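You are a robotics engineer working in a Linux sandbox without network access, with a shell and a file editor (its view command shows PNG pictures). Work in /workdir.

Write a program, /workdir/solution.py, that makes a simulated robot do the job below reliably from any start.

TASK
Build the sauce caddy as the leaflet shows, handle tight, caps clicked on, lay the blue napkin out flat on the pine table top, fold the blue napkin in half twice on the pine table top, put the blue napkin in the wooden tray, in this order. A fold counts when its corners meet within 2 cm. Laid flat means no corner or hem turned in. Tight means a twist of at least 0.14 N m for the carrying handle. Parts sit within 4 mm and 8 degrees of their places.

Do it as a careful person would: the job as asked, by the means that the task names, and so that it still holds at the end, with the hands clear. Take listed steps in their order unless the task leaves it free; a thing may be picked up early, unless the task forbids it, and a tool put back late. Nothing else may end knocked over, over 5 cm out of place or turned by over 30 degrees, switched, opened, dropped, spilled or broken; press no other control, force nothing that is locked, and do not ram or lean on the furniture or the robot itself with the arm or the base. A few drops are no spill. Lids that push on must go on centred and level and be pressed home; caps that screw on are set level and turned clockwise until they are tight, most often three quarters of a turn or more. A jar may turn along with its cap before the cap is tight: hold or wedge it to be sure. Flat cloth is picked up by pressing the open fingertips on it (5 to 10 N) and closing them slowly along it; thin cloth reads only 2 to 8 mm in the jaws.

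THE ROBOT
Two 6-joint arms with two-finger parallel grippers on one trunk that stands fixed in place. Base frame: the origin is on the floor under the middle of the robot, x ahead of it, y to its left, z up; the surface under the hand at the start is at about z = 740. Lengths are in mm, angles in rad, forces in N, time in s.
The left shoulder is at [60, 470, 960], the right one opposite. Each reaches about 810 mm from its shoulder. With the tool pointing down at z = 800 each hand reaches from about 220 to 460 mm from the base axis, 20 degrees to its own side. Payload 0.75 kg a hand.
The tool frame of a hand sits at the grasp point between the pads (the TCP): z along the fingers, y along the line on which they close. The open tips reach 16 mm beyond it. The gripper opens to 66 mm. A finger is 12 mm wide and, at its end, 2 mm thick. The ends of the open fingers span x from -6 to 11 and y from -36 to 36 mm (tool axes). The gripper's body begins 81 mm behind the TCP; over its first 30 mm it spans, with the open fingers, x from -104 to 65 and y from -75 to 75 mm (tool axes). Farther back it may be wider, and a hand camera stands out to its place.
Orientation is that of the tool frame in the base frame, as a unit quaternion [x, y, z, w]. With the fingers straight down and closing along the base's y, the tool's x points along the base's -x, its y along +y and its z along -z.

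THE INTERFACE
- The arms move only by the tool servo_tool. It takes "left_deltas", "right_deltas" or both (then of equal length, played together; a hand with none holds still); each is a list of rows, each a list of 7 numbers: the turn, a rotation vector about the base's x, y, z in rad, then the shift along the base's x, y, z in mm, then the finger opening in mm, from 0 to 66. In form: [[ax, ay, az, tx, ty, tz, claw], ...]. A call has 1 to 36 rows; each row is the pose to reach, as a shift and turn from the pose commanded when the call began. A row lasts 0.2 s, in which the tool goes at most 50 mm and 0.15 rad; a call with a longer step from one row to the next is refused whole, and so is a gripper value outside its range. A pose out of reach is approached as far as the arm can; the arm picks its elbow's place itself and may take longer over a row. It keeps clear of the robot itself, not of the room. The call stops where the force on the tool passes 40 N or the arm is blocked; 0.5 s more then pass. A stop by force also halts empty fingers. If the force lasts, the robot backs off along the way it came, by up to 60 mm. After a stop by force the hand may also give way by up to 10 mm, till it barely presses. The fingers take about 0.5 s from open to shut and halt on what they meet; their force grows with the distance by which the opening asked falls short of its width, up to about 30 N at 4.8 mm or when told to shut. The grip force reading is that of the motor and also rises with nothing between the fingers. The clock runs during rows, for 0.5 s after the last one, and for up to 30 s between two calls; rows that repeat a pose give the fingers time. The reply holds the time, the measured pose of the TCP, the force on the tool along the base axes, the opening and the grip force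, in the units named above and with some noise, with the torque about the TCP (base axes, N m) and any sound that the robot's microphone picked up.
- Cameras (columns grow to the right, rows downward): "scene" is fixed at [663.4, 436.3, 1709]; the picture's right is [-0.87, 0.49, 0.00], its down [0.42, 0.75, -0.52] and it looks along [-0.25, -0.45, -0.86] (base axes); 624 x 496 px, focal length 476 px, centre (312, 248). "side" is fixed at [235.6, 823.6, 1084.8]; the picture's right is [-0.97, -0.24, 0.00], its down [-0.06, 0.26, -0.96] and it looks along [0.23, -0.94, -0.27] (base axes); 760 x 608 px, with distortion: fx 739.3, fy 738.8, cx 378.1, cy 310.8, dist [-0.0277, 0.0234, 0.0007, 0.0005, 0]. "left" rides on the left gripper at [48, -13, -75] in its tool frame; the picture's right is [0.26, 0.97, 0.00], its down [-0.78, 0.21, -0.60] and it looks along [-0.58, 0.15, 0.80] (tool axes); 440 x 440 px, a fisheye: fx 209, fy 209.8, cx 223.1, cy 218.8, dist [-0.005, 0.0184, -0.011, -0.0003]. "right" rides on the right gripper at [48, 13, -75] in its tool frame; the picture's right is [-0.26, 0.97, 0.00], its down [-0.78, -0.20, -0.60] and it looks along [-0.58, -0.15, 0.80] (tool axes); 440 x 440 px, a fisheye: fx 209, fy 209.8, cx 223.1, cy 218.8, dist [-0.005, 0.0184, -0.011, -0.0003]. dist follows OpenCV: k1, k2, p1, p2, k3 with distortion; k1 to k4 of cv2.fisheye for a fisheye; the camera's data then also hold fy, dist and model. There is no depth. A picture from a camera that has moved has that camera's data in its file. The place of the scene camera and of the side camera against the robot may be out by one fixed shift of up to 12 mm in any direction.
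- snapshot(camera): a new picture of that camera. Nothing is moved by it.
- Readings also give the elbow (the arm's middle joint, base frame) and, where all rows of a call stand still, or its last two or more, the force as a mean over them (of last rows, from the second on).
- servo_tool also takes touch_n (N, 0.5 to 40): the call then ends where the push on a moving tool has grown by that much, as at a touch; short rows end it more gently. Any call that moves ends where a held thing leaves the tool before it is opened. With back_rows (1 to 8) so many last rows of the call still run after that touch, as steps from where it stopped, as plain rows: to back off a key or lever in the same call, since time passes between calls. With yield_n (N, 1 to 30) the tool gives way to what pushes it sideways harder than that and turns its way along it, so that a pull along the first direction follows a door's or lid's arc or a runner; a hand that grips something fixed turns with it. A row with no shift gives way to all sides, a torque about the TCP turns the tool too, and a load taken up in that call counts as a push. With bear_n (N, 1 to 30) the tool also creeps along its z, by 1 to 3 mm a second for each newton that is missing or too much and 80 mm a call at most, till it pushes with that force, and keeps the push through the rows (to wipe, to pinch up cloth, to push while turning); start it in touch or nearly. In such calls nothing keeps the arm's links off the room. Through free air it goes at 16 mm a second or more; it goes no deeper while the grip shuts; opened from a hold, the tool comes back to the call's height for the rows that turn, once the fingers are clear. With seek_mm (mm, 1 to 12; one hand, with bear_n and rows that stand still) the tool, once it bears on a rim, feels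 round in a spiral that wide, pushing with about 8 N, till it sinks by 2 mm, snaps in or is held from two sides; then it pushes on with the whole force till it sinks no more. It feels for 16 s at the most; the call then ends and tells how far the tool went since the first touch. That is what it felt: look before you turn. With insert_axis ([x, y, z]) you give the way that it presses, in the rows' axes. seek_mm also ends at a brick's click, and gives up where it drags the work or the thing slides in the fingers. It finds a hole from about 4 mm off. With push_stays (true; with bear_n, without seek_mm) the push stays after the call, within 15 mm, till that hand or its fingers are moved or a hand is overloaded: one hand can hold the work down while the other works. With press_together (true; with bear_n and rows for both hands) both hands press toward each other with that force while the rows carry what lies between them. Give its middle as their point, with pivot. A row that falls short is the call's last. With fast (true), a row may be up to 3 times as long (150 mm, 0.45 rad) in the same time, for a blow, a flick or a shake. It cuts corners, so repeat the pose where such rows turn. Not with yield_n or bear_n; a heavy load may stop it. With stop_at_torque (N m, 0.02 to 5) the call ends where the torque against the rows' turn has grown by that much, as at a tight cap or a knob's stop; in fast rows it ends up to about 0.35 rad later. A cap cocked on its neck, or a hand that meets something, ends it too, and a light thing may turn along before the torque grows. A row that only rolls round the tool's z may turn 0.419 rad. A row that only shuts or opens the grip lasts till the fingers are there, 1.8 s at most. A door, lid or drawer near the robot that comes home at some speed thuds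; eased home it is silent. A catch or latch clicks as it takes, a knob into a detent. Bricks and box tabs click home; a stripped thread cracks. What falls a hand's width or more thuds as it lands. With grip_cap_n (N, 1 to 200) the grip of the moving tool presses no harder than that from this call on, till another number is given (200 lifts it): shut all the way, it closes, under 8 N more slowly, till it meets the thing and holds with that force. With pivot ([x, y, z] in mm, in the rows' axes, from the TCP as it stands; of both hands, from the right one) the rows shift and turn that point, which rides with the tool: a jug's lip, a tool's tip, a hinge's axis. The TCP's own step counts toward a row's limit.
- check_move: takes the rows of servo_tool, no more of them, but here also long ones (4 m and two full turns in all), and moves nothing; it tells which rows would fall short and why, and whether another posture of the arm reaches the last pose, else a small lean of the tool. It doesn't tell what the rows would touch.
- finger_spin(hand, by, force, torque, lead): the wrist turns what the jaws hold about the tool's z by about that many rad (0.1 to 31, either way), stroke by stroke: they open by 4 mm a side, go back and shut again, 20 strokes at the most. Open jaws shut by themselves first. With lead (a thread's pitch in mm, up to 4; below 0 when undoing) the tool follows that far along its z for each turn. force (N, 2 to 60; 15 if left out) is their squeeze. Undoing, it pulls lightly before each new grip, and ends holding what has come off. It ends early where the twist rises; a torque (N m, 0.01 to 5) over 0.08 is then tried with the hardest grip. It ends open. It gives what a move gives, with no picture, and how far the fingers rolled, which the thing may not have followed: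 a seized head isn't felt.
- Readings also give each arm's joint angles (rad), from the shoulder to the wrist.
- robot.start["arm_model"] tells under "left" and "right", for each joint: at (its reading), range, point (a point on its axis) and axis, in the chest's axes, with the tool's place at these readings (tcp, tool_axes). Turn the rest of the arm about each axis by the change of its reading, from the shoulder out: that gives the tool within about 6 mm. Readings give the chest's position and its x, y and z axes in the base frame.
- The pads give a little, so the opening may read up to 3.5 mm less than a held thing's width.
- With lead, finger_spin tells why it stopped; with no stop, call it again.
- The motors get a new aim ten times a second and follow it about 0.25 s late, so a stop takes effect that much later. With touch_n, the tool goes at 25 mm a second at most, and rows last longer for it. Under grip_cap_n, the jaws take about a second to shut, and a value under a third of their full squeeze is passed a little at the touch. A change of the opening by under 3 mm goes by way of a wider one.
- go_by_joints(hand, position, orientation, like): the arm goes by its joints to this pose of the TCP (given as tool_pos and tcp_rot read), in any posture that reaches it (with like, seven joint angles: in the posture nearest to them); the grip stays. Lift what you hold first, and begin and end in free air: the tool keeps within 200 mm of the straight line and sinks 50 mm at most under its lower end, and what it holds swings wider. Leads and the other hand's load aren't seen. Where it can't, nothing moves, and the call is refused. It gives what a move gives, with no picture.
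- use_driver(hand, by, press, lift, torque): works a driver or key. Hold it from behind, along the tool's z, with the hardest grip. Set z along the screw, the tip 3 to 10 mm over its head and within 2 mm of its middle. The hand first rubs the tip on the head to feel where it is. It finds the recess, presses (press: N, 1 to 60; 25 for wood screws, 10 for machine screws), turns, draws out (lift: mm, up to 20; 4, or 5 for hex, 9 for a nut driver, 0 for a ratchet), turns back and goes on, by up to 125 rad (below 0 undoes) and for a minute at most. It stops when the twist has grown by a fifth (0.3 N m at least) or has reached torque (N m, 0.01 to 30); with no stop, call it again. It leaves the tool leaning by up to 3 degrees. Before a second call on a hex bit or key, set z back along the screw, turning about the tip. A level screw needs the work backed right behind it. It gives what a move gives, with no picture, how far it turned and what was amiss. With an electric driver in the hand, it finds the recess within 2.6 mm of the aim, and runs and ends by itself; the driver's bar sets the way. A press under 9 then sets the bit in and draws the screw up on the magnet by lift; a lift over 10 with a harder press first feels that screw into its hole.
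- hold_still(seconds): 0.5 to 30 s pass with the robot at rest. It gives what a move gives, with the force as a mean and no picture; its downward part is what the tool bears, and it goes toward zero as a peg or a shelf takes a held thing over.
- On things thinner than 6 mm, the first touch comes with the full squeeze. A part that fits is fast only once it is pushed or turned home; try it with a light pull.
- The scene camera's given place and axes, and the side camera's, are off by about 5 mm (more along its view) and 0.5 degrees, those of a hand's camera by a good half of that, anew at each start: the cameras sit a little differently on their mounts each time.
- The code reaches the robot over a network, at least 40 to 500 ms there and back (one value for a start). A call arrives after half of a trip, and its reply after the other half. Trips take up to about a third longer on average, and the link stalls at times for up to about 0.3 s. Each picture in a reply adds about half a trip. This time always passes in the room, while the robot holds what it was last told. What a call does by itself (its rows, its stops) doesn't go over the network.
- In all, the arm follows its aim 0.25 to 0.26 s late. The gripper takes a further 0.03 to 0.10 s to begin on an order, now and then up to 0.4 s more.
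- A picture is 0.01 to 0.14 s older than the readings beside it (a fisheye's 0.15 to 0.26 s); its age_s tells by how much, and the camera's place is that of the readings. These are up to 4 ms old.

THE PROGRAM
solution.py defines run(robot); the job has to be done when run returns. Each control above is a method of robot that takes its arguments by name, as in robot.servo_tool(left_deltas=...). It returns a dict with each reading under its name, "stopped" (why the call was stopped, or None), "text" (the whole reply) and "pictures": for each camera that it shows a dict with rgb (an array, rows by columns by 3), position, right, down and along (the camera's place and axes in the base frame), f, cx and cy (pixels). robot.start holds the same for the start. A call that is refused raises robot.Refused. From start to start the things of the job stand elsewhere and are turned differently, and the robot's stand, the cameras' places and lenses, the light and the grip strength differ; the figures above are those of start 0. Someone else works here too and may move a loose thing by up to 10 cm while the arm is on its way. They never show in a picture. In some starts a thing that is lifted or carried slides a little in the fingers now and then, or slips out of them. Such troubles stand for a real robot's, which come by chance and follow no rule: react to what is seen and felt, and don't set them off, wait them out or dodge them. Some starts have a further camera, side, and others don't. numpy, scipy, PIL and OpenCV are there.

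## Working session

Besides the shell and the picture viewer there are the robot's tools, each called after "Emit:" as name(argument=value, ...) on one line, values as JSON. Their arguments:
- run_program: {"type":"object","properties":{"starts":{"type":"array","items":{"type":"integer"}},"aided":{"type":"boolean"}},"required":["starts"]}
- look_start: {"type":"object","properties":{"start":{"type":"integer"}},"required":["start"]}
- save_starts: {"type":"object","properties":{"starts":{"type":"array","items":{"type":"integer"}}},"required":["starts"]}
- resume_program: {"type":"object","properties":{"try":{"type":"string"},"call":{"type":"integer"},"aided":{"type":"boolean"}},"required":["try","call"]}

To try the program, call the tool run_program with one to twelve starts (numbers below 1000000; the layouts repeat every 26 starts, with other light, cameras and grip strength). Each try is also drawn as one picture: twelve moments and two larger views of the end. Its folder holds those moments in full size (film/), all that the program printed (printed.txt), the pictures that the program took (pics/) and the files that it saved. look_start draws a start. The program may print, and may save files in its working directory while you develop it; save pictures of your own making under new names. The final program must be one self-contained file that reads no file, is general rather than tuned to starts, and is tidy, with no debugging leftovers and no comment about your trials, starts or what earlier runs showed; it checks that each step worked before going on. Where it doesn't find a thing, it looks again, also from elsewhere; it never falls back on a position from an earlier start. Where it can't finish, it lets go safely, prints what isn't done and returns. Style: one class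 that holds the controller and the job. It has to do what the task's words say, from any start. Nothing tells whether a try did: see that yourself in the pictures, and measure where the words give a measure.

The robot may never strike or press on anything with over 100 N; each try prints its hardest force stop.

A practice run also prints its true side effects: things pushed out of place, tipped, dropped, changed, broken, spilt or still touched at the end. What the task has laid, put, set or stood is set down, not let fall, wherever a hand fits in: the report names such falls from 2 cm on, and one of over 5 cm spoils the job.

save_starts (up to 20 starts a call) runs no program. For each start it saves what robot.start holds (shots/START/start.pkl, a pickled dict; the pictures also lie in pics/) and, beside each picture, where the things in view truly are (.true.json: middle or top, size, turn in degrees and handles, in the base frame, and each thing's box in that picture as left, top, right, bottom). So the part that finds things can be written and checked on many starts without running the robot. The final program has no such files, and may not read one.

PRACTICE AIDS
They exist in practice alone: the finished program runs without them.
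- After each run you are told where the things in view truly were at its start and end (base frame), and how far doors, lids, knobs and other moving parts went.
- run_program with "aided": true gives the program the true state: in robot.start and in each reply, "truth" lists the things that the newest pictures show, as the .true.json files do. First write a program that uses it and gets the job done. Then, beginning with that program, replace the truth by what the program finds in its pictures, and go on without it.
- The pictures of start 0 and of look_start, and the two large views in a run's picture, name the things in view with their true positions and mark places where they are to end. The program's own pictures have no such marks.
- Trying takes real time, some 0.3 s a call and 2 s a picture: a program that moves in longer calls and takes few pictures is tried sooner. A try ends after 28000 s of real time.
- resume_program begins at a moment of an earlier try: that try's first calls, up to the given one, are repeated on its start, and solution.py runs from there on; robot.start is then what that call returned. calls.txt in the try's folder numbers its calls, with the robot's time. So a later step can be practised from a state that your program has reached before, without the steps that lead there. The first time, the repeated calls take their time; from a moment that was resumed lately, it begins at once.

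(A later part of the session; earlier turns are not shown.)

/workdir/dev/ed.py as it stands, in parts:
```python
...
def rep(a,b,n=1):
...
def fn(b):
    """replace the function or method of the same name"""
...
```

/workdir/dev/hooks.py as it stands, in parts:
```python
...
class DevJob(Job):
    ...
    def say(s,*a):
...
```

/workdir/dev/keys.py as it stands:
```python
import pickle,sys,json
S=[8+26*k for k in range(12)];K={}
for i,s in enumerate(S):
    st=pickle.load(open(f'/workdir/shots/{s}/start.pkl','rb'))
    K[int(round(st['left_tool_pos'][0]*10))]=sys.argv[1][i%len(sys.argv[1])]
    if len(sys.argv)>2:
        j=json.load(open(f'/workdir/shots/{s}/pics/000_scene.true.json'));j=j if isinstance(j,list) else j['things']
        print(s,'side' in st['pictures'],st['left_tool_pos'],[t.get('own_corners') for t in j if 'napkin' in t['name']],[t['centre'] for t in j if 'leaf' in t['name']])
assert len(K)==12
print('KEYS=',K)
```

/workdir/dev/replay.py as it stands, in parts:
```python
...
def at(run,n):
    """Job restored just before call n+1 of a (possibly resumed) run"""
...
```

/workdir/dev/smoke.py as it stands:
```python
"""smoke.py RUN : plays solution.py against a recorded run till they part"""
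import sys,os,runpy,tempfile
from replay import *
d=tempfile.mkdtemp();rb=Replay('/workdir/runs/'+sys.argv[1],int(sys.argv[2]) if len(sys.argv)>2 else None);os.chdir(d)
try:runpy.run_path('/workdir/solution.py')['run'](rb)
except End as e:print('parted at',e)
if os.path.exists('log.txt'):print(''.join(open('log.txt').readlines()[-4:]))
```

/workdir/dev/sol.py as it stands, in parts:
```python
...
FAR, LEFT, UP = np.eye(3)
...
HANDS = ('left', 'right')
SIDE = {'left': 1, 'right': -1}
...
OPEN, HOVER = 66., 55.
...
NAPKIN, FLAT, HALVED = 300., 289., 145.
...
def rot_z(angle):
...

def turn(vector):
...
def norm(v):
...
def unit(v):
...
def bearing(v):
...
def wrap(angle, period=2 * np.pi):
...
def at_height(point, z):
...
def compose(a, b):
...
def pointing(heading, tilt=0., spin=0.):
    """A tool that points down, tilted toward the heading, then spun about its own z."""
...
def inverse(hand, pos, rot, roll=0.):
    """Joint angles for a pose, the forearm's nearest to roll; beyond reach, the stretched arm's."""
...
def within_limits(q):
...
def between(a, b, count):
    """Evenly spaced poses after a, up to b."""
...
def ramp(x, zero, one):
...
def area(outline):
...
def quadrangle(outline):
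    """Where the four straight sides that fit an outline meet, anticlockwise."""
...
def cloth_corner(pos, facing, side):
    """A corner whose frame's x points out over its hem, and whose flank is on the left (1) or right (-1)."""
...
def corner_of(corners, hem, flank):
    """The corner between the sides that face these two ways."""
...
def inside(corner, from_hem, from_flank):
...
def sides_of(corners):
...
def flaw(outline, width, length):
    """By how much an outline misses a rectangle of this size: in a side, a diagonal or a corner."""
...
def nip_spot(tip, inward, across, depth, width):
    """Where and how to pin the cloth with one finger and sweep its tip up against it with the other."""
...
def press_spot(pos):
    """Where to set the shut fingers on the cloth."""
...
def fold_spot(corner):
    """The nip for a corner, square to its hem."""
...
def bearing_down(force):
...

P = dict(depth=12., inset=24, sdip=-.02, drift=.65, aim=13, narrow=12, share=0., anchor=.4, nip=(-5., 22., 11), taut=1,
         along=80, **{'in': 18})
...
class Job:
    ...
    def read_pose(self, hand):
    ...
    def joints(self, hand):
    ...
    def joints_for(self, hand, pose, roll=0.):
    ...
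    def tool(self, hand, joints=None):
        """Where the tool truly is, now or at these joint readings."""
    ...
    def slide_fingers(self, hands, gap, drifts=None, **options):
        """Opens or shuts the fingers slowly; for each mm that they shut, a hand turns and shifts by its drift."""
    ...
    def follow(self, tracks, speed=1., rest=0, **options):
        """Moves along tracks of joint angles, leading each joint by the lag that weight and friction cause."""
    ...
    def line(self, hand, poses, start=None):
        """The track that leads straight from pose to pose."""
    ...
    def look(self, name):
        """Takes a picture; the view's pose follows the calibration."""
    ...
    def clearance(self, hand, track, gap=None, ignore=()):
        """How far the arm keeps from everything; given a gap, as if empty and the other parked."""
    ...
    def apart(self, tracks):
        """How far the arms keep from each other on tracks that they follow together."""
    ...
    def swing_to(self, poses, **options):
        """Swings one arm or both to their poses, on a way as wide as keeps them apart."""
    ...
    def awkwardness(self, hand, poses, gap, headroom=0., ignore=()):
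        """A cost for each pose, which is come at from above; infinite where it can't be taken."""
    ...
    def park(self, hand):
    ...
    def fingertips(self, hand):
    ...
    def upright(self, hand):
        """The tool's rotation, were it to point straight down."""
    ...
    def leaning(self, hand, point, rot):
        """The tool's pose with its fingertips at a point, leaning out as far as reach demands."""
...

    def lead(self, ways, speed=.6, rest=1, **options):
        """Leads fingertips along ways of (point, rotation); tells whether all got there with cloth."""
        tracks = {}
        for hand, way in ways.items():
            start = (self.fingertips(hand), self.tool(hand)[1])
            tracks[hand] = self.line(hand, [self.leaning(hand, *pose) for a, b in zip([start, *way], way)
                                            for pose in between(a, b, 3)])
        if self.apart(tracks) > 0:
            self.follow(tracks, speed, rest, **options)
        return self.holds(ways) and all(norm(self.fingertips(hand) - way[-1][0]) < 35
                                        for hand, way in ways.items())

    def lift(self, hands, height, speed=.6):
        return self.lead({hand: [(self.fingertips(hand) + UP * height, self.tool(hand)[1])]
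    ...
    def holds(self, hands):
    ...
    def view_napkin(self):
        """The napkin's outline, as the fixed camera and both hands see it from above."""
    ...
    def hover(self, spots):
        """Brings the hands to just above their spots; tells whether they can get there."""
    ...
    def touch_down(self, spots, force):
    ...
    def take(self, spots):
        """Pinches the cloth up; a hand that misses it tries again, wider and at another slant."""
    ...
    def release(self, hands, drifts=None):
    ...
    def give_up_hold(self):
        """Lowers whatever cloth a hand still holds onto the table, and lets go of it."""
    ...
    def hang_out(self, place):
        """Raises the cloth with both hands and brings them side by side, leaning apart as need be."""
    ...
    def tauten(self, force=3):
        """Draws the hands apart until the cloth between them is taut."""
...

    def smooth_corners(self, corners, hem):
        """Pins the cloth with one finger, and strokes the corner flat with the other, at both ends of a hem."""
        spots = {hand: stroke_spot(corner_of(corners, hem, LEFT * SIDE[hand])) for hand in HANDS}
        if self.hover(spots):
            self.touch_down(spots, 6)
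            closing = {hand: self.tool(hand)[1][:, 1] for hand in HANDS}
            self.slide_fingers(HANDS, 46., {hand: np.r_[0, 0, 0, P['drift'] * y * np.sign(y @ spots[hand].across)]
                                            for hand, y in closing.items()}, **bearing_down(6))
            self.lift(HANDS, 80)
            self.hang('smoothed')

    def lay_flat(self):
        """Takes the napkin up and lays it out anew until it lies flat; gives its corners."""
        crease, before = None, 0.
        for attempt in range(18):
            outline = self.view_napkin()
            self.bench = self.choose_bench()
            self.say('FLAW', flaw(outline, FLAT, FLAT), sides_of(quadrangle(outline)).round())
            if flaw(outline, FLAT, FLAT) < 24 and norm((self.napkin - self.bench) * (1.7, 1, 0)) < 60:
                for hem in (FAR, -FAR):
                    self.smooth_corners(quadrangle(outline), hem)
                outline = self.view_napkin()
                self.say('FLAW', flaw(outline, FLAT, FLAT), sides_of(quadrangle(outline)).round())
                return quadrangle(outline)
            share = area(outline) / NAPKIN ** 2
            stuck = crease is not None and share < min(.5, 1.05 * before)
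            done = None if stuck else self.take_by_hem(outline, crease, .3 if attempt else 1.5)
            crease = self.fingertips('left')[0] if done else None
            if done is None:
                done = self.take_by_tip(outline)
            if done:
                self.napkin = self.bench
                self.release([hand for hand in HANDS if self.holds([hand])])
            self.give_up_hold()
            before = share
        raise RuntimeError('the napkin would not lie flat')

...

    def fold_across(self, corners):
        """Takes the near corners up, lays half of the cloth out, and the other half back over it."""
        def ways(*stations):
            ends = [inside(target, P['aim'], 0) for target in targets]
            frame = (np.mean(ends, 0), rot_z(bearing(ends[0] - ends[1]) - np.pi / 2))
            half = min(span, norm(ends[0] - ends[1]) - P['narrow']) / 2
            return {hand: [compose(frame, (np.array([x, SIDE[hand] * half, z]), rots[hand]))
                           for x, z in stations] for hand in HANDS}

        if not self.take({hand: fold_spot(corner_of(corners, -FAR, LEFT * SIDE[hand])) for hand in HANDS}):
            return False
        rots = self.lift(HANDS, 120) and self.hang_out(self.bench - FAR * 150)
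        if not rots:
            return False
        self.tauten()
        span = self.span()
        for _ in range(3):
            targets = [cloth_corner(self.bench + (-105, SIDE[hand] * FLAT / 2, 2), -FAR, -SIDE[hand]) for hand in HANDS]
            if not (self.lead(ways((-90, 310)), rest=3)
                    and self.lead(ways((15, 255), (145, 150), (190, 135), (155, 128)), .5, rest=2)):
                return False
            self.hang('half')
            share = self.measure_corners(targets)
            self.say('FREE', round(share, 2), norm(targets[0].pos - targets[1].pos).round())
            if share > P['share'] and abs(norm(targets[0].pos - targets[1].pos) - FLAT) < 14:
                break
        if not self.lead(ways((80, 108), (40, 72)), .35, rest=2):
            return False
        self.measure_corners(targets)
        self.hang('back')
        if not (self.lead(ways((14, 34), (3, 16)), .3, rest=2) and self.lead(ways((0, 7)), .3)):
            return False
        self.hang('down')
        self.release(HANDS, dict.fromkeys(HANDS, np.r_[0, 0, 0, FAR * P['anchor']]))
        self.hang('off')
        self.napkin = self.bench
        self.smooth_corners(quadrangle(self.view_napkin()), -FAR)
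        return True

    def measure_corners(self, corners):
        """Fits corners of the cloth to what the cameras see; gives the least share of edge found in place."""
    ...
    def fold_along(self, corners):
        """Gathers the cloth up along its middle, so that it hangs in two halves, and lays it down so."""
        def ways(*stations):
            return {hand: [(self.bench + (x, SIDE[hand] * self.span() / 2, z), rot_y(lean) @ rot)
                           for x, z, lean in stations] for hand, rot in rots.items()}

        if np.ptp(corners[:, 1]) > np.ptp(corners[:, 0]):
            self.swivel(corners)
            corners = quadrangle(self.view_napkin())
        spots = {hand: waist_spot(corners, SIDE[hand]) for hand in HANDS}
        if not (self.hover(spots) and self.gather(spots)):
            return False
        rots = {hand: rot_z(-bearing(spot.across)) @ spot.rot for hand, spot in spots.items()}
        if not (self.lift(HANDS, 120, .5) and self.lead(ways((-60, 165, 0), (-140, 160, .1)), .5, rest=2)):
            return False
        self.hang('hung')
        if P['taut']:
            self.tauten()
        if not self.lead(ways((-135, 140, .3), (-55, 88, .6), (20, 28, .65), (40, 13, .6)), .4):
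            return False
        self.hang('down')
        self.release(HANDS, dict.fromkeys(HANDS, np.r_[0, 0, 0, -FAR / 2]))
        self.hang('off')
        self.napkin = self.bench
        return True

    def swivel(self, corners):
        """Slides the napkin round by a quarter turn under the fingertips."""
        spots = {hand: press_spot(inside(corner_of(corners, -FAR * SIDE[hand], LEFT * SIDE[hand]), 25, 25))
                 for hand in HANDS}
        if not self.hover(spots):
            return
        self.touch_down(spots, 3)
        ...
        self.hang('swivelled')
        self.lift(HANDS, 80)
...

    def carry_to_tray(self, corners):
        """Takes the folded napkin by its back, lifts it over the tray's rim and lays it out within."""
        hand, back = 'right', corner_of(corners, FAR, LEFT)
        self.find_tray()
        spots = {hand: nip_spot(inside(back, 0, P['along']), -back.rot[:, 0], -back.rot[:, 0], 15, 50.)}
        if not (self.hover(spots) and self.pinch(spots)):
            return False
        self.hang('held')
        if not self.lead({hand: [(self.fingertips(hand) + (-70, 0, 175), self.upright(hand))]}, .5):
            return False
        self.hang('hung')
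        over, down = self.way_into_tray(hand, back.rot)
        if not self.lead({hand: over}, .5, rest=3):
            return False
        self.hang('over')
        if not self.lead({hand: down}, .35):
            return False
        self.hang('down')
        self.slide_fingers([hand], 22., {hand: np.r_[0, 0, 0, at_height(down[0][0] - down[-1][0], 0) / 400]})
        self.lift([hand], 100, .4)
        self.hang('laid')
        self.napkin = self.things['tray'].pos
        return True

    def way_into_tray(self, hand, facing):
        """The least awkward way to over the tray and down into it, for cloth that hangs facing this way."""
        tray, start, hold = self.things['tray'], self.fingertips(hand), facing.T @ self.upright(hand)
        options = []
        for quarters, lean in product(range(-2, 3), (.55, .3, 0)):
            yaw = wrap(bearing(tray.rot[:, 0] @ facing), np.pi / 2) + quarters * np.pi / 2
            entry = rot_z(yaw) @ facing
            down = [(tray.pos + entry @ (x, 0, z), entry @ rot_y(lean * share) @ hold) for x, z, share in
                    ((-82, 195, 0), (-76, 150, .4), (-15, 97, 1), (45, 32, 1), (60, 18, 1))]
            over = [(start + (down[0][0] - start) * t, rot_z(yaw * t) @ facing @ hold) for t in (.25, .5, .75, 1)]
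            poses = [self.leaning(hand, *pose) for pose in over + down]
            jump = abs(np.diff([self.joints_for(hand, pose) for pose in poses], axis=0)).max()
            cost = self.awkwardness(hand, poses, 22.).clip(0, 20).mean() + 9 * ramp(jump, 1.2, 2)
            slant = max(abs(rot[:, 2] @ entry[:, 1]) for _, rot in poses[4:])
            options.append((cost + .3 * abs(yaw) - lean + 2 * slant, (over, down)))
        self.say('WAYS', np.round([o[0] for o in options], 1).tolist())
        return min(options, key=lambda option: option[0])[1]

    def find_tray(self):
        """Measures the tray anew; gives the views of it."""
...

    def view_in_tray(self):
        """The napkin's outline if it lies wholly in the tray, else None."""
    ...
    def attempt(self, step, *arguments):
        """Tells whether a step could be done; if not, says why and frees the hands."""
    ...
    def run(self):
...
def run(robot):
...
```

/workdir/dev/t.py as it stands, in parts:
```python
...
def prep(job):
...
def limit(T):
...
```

```bash
cd /workdir/dev; cat > e.py <<'E'
from ed import *
fn('''
    def lead(self, ways, speed=.6, rest=1, **options):
        """Leads fingertips along ways of (point, rotation); tells whether all got there with cloth."""
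        tracks = {}
        for hand, way in ways.items():
            start = (self.fingertips(hand), self.tool(hand)[1])
            tracks[hand] = self.line(hand, [self.leaning(hand, *pose) for a, b in zip([start, *way], way)
                                            for pose in between(a, b, 3)])
        if self.apart(tracks) > min(0, self.apart({hand: track[:1] for hand, track in tracks.items()}) - 10):
            self.follow(tracks, speed, rest, **options)
        return self.holds(ways) and all(norm(self.fingertips(hand) - way[-1][0]) < 35
                                        for hand, way in ways.items())
''')
span('    def smooth_corners(','    def lay_flat','''    def smooth_corners(self, spots):
        """Pins the cloth with one finger, and strokes its corner flat with the other."""
        if self.hover(spots):
            self.touch_down(spots, 6)
            closing = {hand: self.tool(hand)[1][:, 1] for hand in spots}
            drifts = {hand: np.r_[0, 0, 0, P['drift'] * y * np.sign(y @ spots[hand].across)]
                      for hand, y in closing.items()}
            self.slide_fingers(spots, max(spot.stroke for spot in spots.values()), drifts, **bearing_down(6))
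            self.lift(spots, 80)
            self.hang('smoothed')

''')
span("            if flaw(outline, FLAT, FLAT) < 24 and","            share = area(outline)","""            if flaw(outline, FLAT, FLAT) < 30 and norm((self.napkin - self.bench) * (1.7, 1, 0)) < 70:
                for hem in (-FAR, FAR):
                    self.smooth_corners({hand: stroke_spot(corner_of(quadrangle(outline), hem, LEFT * SIDE[hand]))
                                         for hand in HANDS})
                outline = self.view_napkin()
                self.say('FLAW', flaw(outline, FLAT, FLAT), sides_of(quadrangle(outline)).round())
                if flaw(outline, FLAT, FLAT) < 16:
                    return quadrangle(outline)
""")
fn('''
def stroke_spot(corner, depth=24.):
    """Where to set the shut fingers behind a corner, and how far to open them over it."""
    spot = press_spot(inside(corner, depth, 24))
    way = spot.pos - inside(corner, 0, 0)
    spot.across, spot.stroke, spot.strict, spot.dip = unit(way), min(norm(way) + 10, OPEN), 4, P['sdip']
    return spot
''')
fn('''
    def fold_across(self, corners):
        """Takes the near corners up, draws the cloth out away from the robot, and half of it back."""
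        def ways(*stations):
            ends = [inside(target, depth, 0) for target, depth in zip(targets, held)]
            frame = (np.mean(ends, 0), rot_z(bearing(ends[0] - ends[1]) - np.pi / 2))
            half = min(span, norm(ends[0] - ends[1]) - P['narrow']) / 2
            return {hand: [compose(frame, (np.array([x, SIDE[hand] * half, z]), rots[hand]))
                           for x, z in stations] for hand in HANDS}

        if not self.take({hand: fold_spot(corner_of(corners, -FAR, LEFT * SIDE[hand])) for hand in HANDS}):
            return False
        rots = self.lift(HANDS, 120) and self.hang_out(self.bench - FAR * 150)
        if not rots:
            return False
        self.tauten()
        span, held = self.span(), (14, 14)
        for _ in range(3):
            targets = [cloth_corner(self.bench + (-115, SIDE[hand] * FLAT / 2, 2), -FAR, -SIDE[hand]) for hand in HANDS]
            if not (self.lead(ways((-85, 310)), rest=3)
                    and self.lead(ways((20, 255), (150, 150), (192, 128), (240, 70), (272, 14)), .5)):
                return False
            self.hang('far')
            farthest = [self.fingertips(hand) for hand in HANDS]
            if not self.lead(ways((240, 58), (155, 125)), .4, rest=2):
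                return False
            self.hang('half')
            share = self.measure_corners(targets)
            self.say('FREE', round(share, 2), norm(targets[0].pos - targets[1].pos).round())
            if share > P['share'] and abs(norm(targets[0].pos - targets[1].pos) - FLAT) < 14:
                break
        self.say('LENGTH', [norm(tip - target.pos).round() for tip, target in zip(farthest, targets)])
        held = [np.clip(FLAT - norm(tip - target.pos), 14, 45) for tip, target in zip(farthest, targets)]
        if not self.lead(ways((80, 108), (40, 72)), .35, rest=2):
            return False
        self.measure_corners(targets)
        self.hang('back')
        if not (self.lead(ways((14, 34), (3, 16)), .3, rest=2) and self.lead(ways((0, 7)), .3)):
            return False
        self.hang('down')
        self.release(HANDS, dict.fromkeys(HANDS, np.r_[0, 0, 0, FAR * P['anchor']]))
        self.hang('off')
        self.napkin = self.bench
        self.smooth_corners({hand: stroke_spot(target, depth + 14) for hand, target, depth in zip(HANDS, targets, held)})
        return True
''')
rep("corner_of(corners, -FAR * SIDE[hand], LEFT * SIDE[hand]), 25, 25)","corner_of(corners, FAR * SIDE[hand], LEFT * SIDE[hand]), 25, 30)")
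rep("""        self.release(HANDS, dict.fromkeys(HANDS, np.r_[0, 0, 0, -FAR / 2]))
""","""        self.slide_fingers(HANDS, 30., dict.fromkeys(HANDS, np.r_[0, 0, 0, -FAR / 2]))
        self.lead({hand: [(self.fingertips(hand) + (x, 0, z), self.tool(hand)[1]) for x, z in ((P['wipe'], 8), (P['wipe'], 100))]
                   for hand in HANDS}, .4)
""")
span('    def carry_to_tray(','    def find_tray','''    def carry_to_tray(self, corners):
        """Takes the folded napkin up by its four corners, and lays it out along a diagonal of the tray."""
        hand, tips = 'right', corner_of(corners, -FAR, -LEFT)
        inward = unit(inside(tips, 1, 1) - inside(tips, 0, 0))
        self.find_tray()
        if not self.take({hand: nip_spot(tips.pos, inward, inward, *P['bite'])}):
            return False
        self.hang('held')
        start, rot = self.fingertips(hand), self.upright(hand)
        if not self.lead({hand: [(start + inward * x + UP * z, rot) for x, z in ((25, 70), (100, 225))]}, .5):
            return False
        self.hang('hung')
        over, down = self.way_into_tray(hand, rot_z(bearing(inward)))
        if not self.lead({hand: over}, .5, rest=3):
            return False
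        self.hang('over')
        if not self.lead({hand: down}, .35):
            return False
        self.hang('down')
        self.release([hand], {hand: np.r_[0, 0, 0, unit(at_height(down[0][0] - down[-1][0], 0)) * .4]})
        self.hang('laid')
        self.napkin = self.things['tray'].pos
        return True

    def way_into_tray(self, hand, facing):
        """The least awkward way to over the tray and down into it, for cloth that hangs facing this way."""
        tray, start, hold = self.things['tray'], self.fingertips(hand), facing.T @ self.upright(hand)
        options = []
        for quarters, lean in product(range(-2, 3), (.5, .25, 0)):
            yaw = wrap(bearing(tray.rot[:, 0] @ facing) + np.pi / 4, np.pi / 2) + quarters * np.pi / 2
            for entry in (rot_z(yaw) @ facing, rot_z(yaw + np.pi) @ facing):
                down = [(tray.pos + entry @ (x, 0, z), turn(entry[:, 1] * lean * share) @ rot_z(yaw) @ facing @ hold)
                        for x, z, share in ((-105, 235, 0), (-92, 195, .3), (-20, 140, .8), (60, 45, 1), (82, 18, 1))]
                over = [(start + (down[0][0] - start) * t, rot_z(yaw * t) @ facing @ hold) for t in (.25, .5, .75, 1)]
                poses = [self.leaning(hand, *pose) for pose in over + down]
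                jump = abs(np.diff([self.joints_for(hand, pose) for pose in poses], axis=0)).max()
                cost = self.awkwardness(hand, poses, 30.).clip(0, 20).mean() + 9 * ramp(jump, 1.2, 2)
                back, aside, _ = -poses[-1][1][:, 2] @ entry
                options.append((cost + .3 * abs(yaw) - back + abs(aside), (over, down)))
        return min(options, key=lambda option: option[0])[1]

''')
span("P = dict(depth",None,"P = dict(depth=12., sdip=-.02, drift=.65, narrow=12, share=.4, anchor=.4, nip=(-5., 22., 11), taut=0, wipe=0,\n         bite=(15, 42.), **{'in': 20})\n")
E
python3 e.py; cat > body <<'E'
P.update(dict(A=dict(sdip=-.045,drift=.55,wipe=0,bite=(15,42.)),B=dict(sdip=-.03,drift=.55,wipe=30,bite=(21,54.)))[key])
prep(job);limit(600)
c=job.lay_flat();del job.view_napkin
def do(step,c):
    job.say('STEP',step.__name__,key);r=step(c);job.give_up_hold();o=job.view_napkin();c=quadrangle(o)
    job.say('FLAW',flaw(o,146,290 if step==job.fold_across else 146),sides_of(c).round());return r,c
r,c=do(job.fold_across,c)
if not r:r,c=do(job.fold_across,c)
r,c=do(job.fold_along,c)
if not r:r,c=do(job.fold_along,c)
def close(c):
    k=corner_of(c,-FAR,-LEFT).pos;job.park('left')
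    for h,tilt in((1.57,.8),(.9,.7)):
        R=pointing(h,tilt);job.swing_to({'right':job.leaning('right',k+UP*120-rot_z(h)[:,0]*25,R)})
        job.lead({'right':[(k+UP*22-rot_z(h)[:,0]*25,R)]},rest=3);job.look('right');job.say('CLOSE');job.lift(['right'],100)
job.attempt(close,c)
job.say('STEP tray');r=job.carry_to_tray(c);tip=job.fingertips('right');job.give_up_hold();o=job.view_in_tray()
if r and o is not None:
    q=quadrangle(o);k=norm(q-tip).argmin();K=cloth_corner(q[k]+0,q[k]-q[(k+1)%4],1)
    run.__globals__['TABLE']=746.
    job.smooth_corners({'right':stroke_spot(K,28)})
    run.__globals__['TABLE']=740.
    job.view_in_tray()
E
(python3 keys.py AB; cat x2.py body) > t.py; python3 build.py; python3 build.py dev t.py; python3 smoke.py 056_start8; cat > q.py <<'E'
from replay import *
# dry run of the new steps with a kinematic fake robot
class Fake:
    class Refused(Exception):pass
    def __init__(s,j):s.j=j;s.n=0;s.pic={}
    def servo_tool(s,**k):
        r={'text':'','stopped':None,'t':s.j.reading['t']+1};s.n+=1
        for h in HANDS:
            if h+'_deltas' in k:
                row=np.array(k[h+'_deltas'][-1]);p,R=s.j.read_pose(h);p=p+row[3:6];R=turn(row[:3])@R
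                if k.get('insert_axis')==[0,0,-1]:p[2]-=s.j.fingertips(h)[2]+row[5]-741
                q=inverse(h,p,R,s.j.joints(h)[3])
                if not within_limits(q):print('LIMIT',h,q.round(2),p.round())
                r.update({h+'_tool_pos':p,h+'_tcp_rot':Rotation.from_matrix(R).as_quat(),h+'_finger_gap':max(row[6],2.),h+'_joint angles':[q[0],q[1],0,*q[2:]],h+'_moment':[0,0,0]})
        return r
def fake(run,n):
    j=at(run,n);j.robot=Fake(j);j.logfile='/dev/null';j.aim=lambda s:True;j.measure_corners=lambda c:1.;j.find_tray=lambda:0
    j.hang=lambda t:print(t,j.fingertips('left').round(),j.fingertips('right').round(),j.tool('left')[1][:,2].round(2),j.tool('right')[1][:,2].round(2),'apart',j.apart({h:[j.joints(h)] for h in HANDS}).round(),'clear',[j.clearance(h,[j.joints(h)],5.).round() for h in HANDS])
    return j
box=lambda x0,x1,y0,y1:np.array([[x0,y0,742],[x1,y0,742],[x1,y1,742],[x0,y1,742.]])
if __name__=='__main__':
    j=fake('079_start8',168);print(j.fold_across(box(275,565,-165,125)))
    j=fake('079_start8',220);j.swivel(box(300,445,-220,70));j=fake('079_start8',233);print(j.fold_along(box(275,565,-92,52)))
    for p in ((380,-355),(613,-305),(500,-500),(377,-480)):
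        j=fake('079_start8',262);j.things['tray'].pos=np.array([*p,740.]);print(j.carry_to_tray(box(345,480,-85,60)))
E
python3 q.py
```

```text
parted at (30, 'servo_tool')
27 t38 VAR A

taut [ 270.  114. 1064.] [ 269. -153. 1064.] [-0.01 -0.18 -0.98] [-0.02  0.18 -0.98] apart 60.0 clear [array([244.]), array([244.])]
far [599. 109. 760.] [ 598. -150.  759.] [ 0.14 -0.28 -0.95] [ 0.08  0.23 -0.97] apart 77.0 clear [array([42.]), array([48.])]
half [469. 114. 868.] [ 471. -154.  869.] [ 0.   -0.2  -0.98] [ 0.    0.2  -0.98] apart 68.0 clear [array([135.]), array([138.])]
back [359. 112. 808.] [ 359. -152.  807.] [-0.01 -0.2  -0.98] [-0.01  0.2  -0.98] apart 64.0 clear [array([88.]), array([97.])]
down [321. 111. 754.] [ 321. -151.  754.] [ 0.01 -0.21 -0.98] [ 0.01  0.21 -0.98] apart 65.0 clear [array([43.]), array([43.])]
off [311. 111. 857.] [ 310. -151.  856.] [ 0.01 -0.21 -0.98] [ 0.01  0.21 -0.98] apart 65.0 clear [array([115.]), array([128.])]
smoothed [312. 120. 830.] [ 312. -159.  825.] [-0.01  0.   -1.  ] [-0.1   0.11 -0.99] apart 132.0 clear [array([89.]), array([100.])]
True
swivelled [300.  30. 741.] [537. -65. 741.] [-0.02 -0.05 -1.  ] [ 0.15  0.11 -0.98] apart 95.0 clear [array([31.]), array([30.])]
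landed [416.  38. 741.] [416. -70. 741.] [-0.01 -0.64 -0.77] [ 0.    0.48 -0.88] apart 33.0 clear [array([19.]), array([25.])]
shut [416.  38. 741.] [416. -70. 741.] [-0.01 -0.64 -0.77] [ 0.    0.48 -0.88] apart 33.0 clear [array([19.]), array([25.])]
hung [274.  33. 891.] [278. -74. 893.] [-0.1  -0.64 -0.76] [-0.1   0.48 -0.87] apart 33.0 clear [array([134.]), array([142.])]
down [468.  33. 762.] [467. -73. 762.] [-0.39 -0.68 -0.62] [-0.45  0.52 -0.73] apart 48.0 clear [array([26.]), array([32.])]
LIMIT left [ 0.53  1.25  0.66  0.9   1.37 -1.15] [485.  41. 770.]
LIMIT right [ 0.53  1.27  0.55  0.67  1.53 -1.07] [484. -78. 765.]
off [477.  32. 864.] [478. -75. 863.] [-0.39 -0.68 -0.62] [-0.4   0.56 -0.73] apart 58.0 clear [array([119.]), array([133.])]
True
held [ 284.  597. 1038.] [381. -58. 756.] [ 0.01 -0.01 -1.  ] [ 0.21  0.18 -0.96] apart 556.0 clear [array([232.]), array([44.])]
hung [ 284.  597. 1038.] [447.   7. 986.] [ 0.01 -0.01 -1.  ] [ 0.32  0.39 -0.87] apart 469.0 clear [array([232.]), array([265.])]
over [ 284.  597. 1038.] [ 304. -428.  957.] [ 0.01 -0.01 -1.  ] [-0.01 -0.03 -1.  ] apart 771.0 clear [array([232.]), array([153.])]
down [ 284.  597. 1038.] [ 442. -294.  758.] [ 0.01 -0.01 -1.  ] [-0.35 -0.33 -0.88] apart 729.0 clear [array([232.]), array([18.])]
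laid [ 284.  597. 1038.] [ 451. -286.  870.] [ 0.01 -0.01 -1.  ] [-0.33 -0.32 -0.89] apart 691.0 clear [array([232.]), array([110.])]
True
held [ 284.  597. 1038.] [381. -58. 756.] [ 0.01 -0.01 -1.  ] [ 0.21  0.18 -0.96] apart 556.0 clear [array([232.]), array([44.])]
hung [ 284.  597. 1038.] [447.   7. 986.] [ 0.01 -0.01 -1.  ] [ 0.32  0.39 -0.87] apart 469.0 clear [array([232.]), array([265.])]
over [ 284.  597. 1038.] [ 686. -380.  975.] [ 0.01 -0.01 -1.  ] [ 0.53  0.1  -0.84] apart 838.0 clear [array([232.]), array([172.])]
down [ 284.  597. 1038.] [ 557. -241.  742.] [ 0.01 -0.01 -1.  ] [ 0.31 -0.34 -0.89] apart 694.0 clear [array([232.]), array([3.])]
laid [ 284.  597. 1038.] [ 552. -231.  859.] [ 0.01 -0.01 -1.  ] [ 0.33 -0.33 -0.89] apart 661.0 clear [array([232.]), array([98.])]
True
held [ 284.  597. 1038.] [381. -58. 756.] [ 0.01 -0.01 -1.  ] [ 0.21  0.18 -0.96] apart 556.0 clear [array([232.]), array([44.])]
hung [ 284.  597. 1038.] [447.   7. 986.] [ 0.01 -0.01 -1.  ] [ 0.32  0.39 -0.87] apart 469.0 clear [array([232.]), array([265.])]
over [ 284.  597. 1038.] [ 426. -574.  955.] [ 0.01 -0.01 -1.  ] [-0.02 -0.03 -1.  ] apart 860.0 clear [array([232.]), array([80.])]
down [ 284.  597. 1038.] [ 561. -439.  763.] [ 0.01 -0.01 -1.  ] [-0.17 -0.17 -0.97] apart 857.0 clear [array([232.]), array([23.])]
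laid [ 284.  597. 1038.] [ 570. -431.  877.] [ 0.01 -0.01 -1.  ] [-0.14 -0.16 -0.98] apart 845.0 clear [array([232.]), array([86.])]
True
held [ 284.  597. 1038.] [381. -58. 756.] [ 0.01 -0.01 -1.  ] [ 0.21  0.18 -0.96] apart 556.0 clear [array([232.]), array([44.])]
hung [ 284.  597. 1038.] [447.   7. 986.] [ 0.01 -0.01 -1.  ] [ 0.32  0.39 -0.87] apart 469.0 clear [array([232.]), array([265.])]
over [ 284.  597. 1038.] [ 301. -553.  955.] [ 0.01 -0.01 -1.  ] [-0.02 -0.03 -1.  ] apart 822.0 clear [array([232.]), array([149.])]
down [ 284.  597. 1038.] [ 439. -419.  759.] [ 0.01 -0.01 -1.  ] [-0.34 -0.33 -0.88] apart 812.0 clear [array([232.]), array([19.])]
laid [ 284.  597. 1038.] [ 448. -411.  870.] [ 0.01 -0.01 -1.  ] [-0.32 -0.32 -0.89] apart 805.0 clear [array([232.]), array([110.])]
True
```

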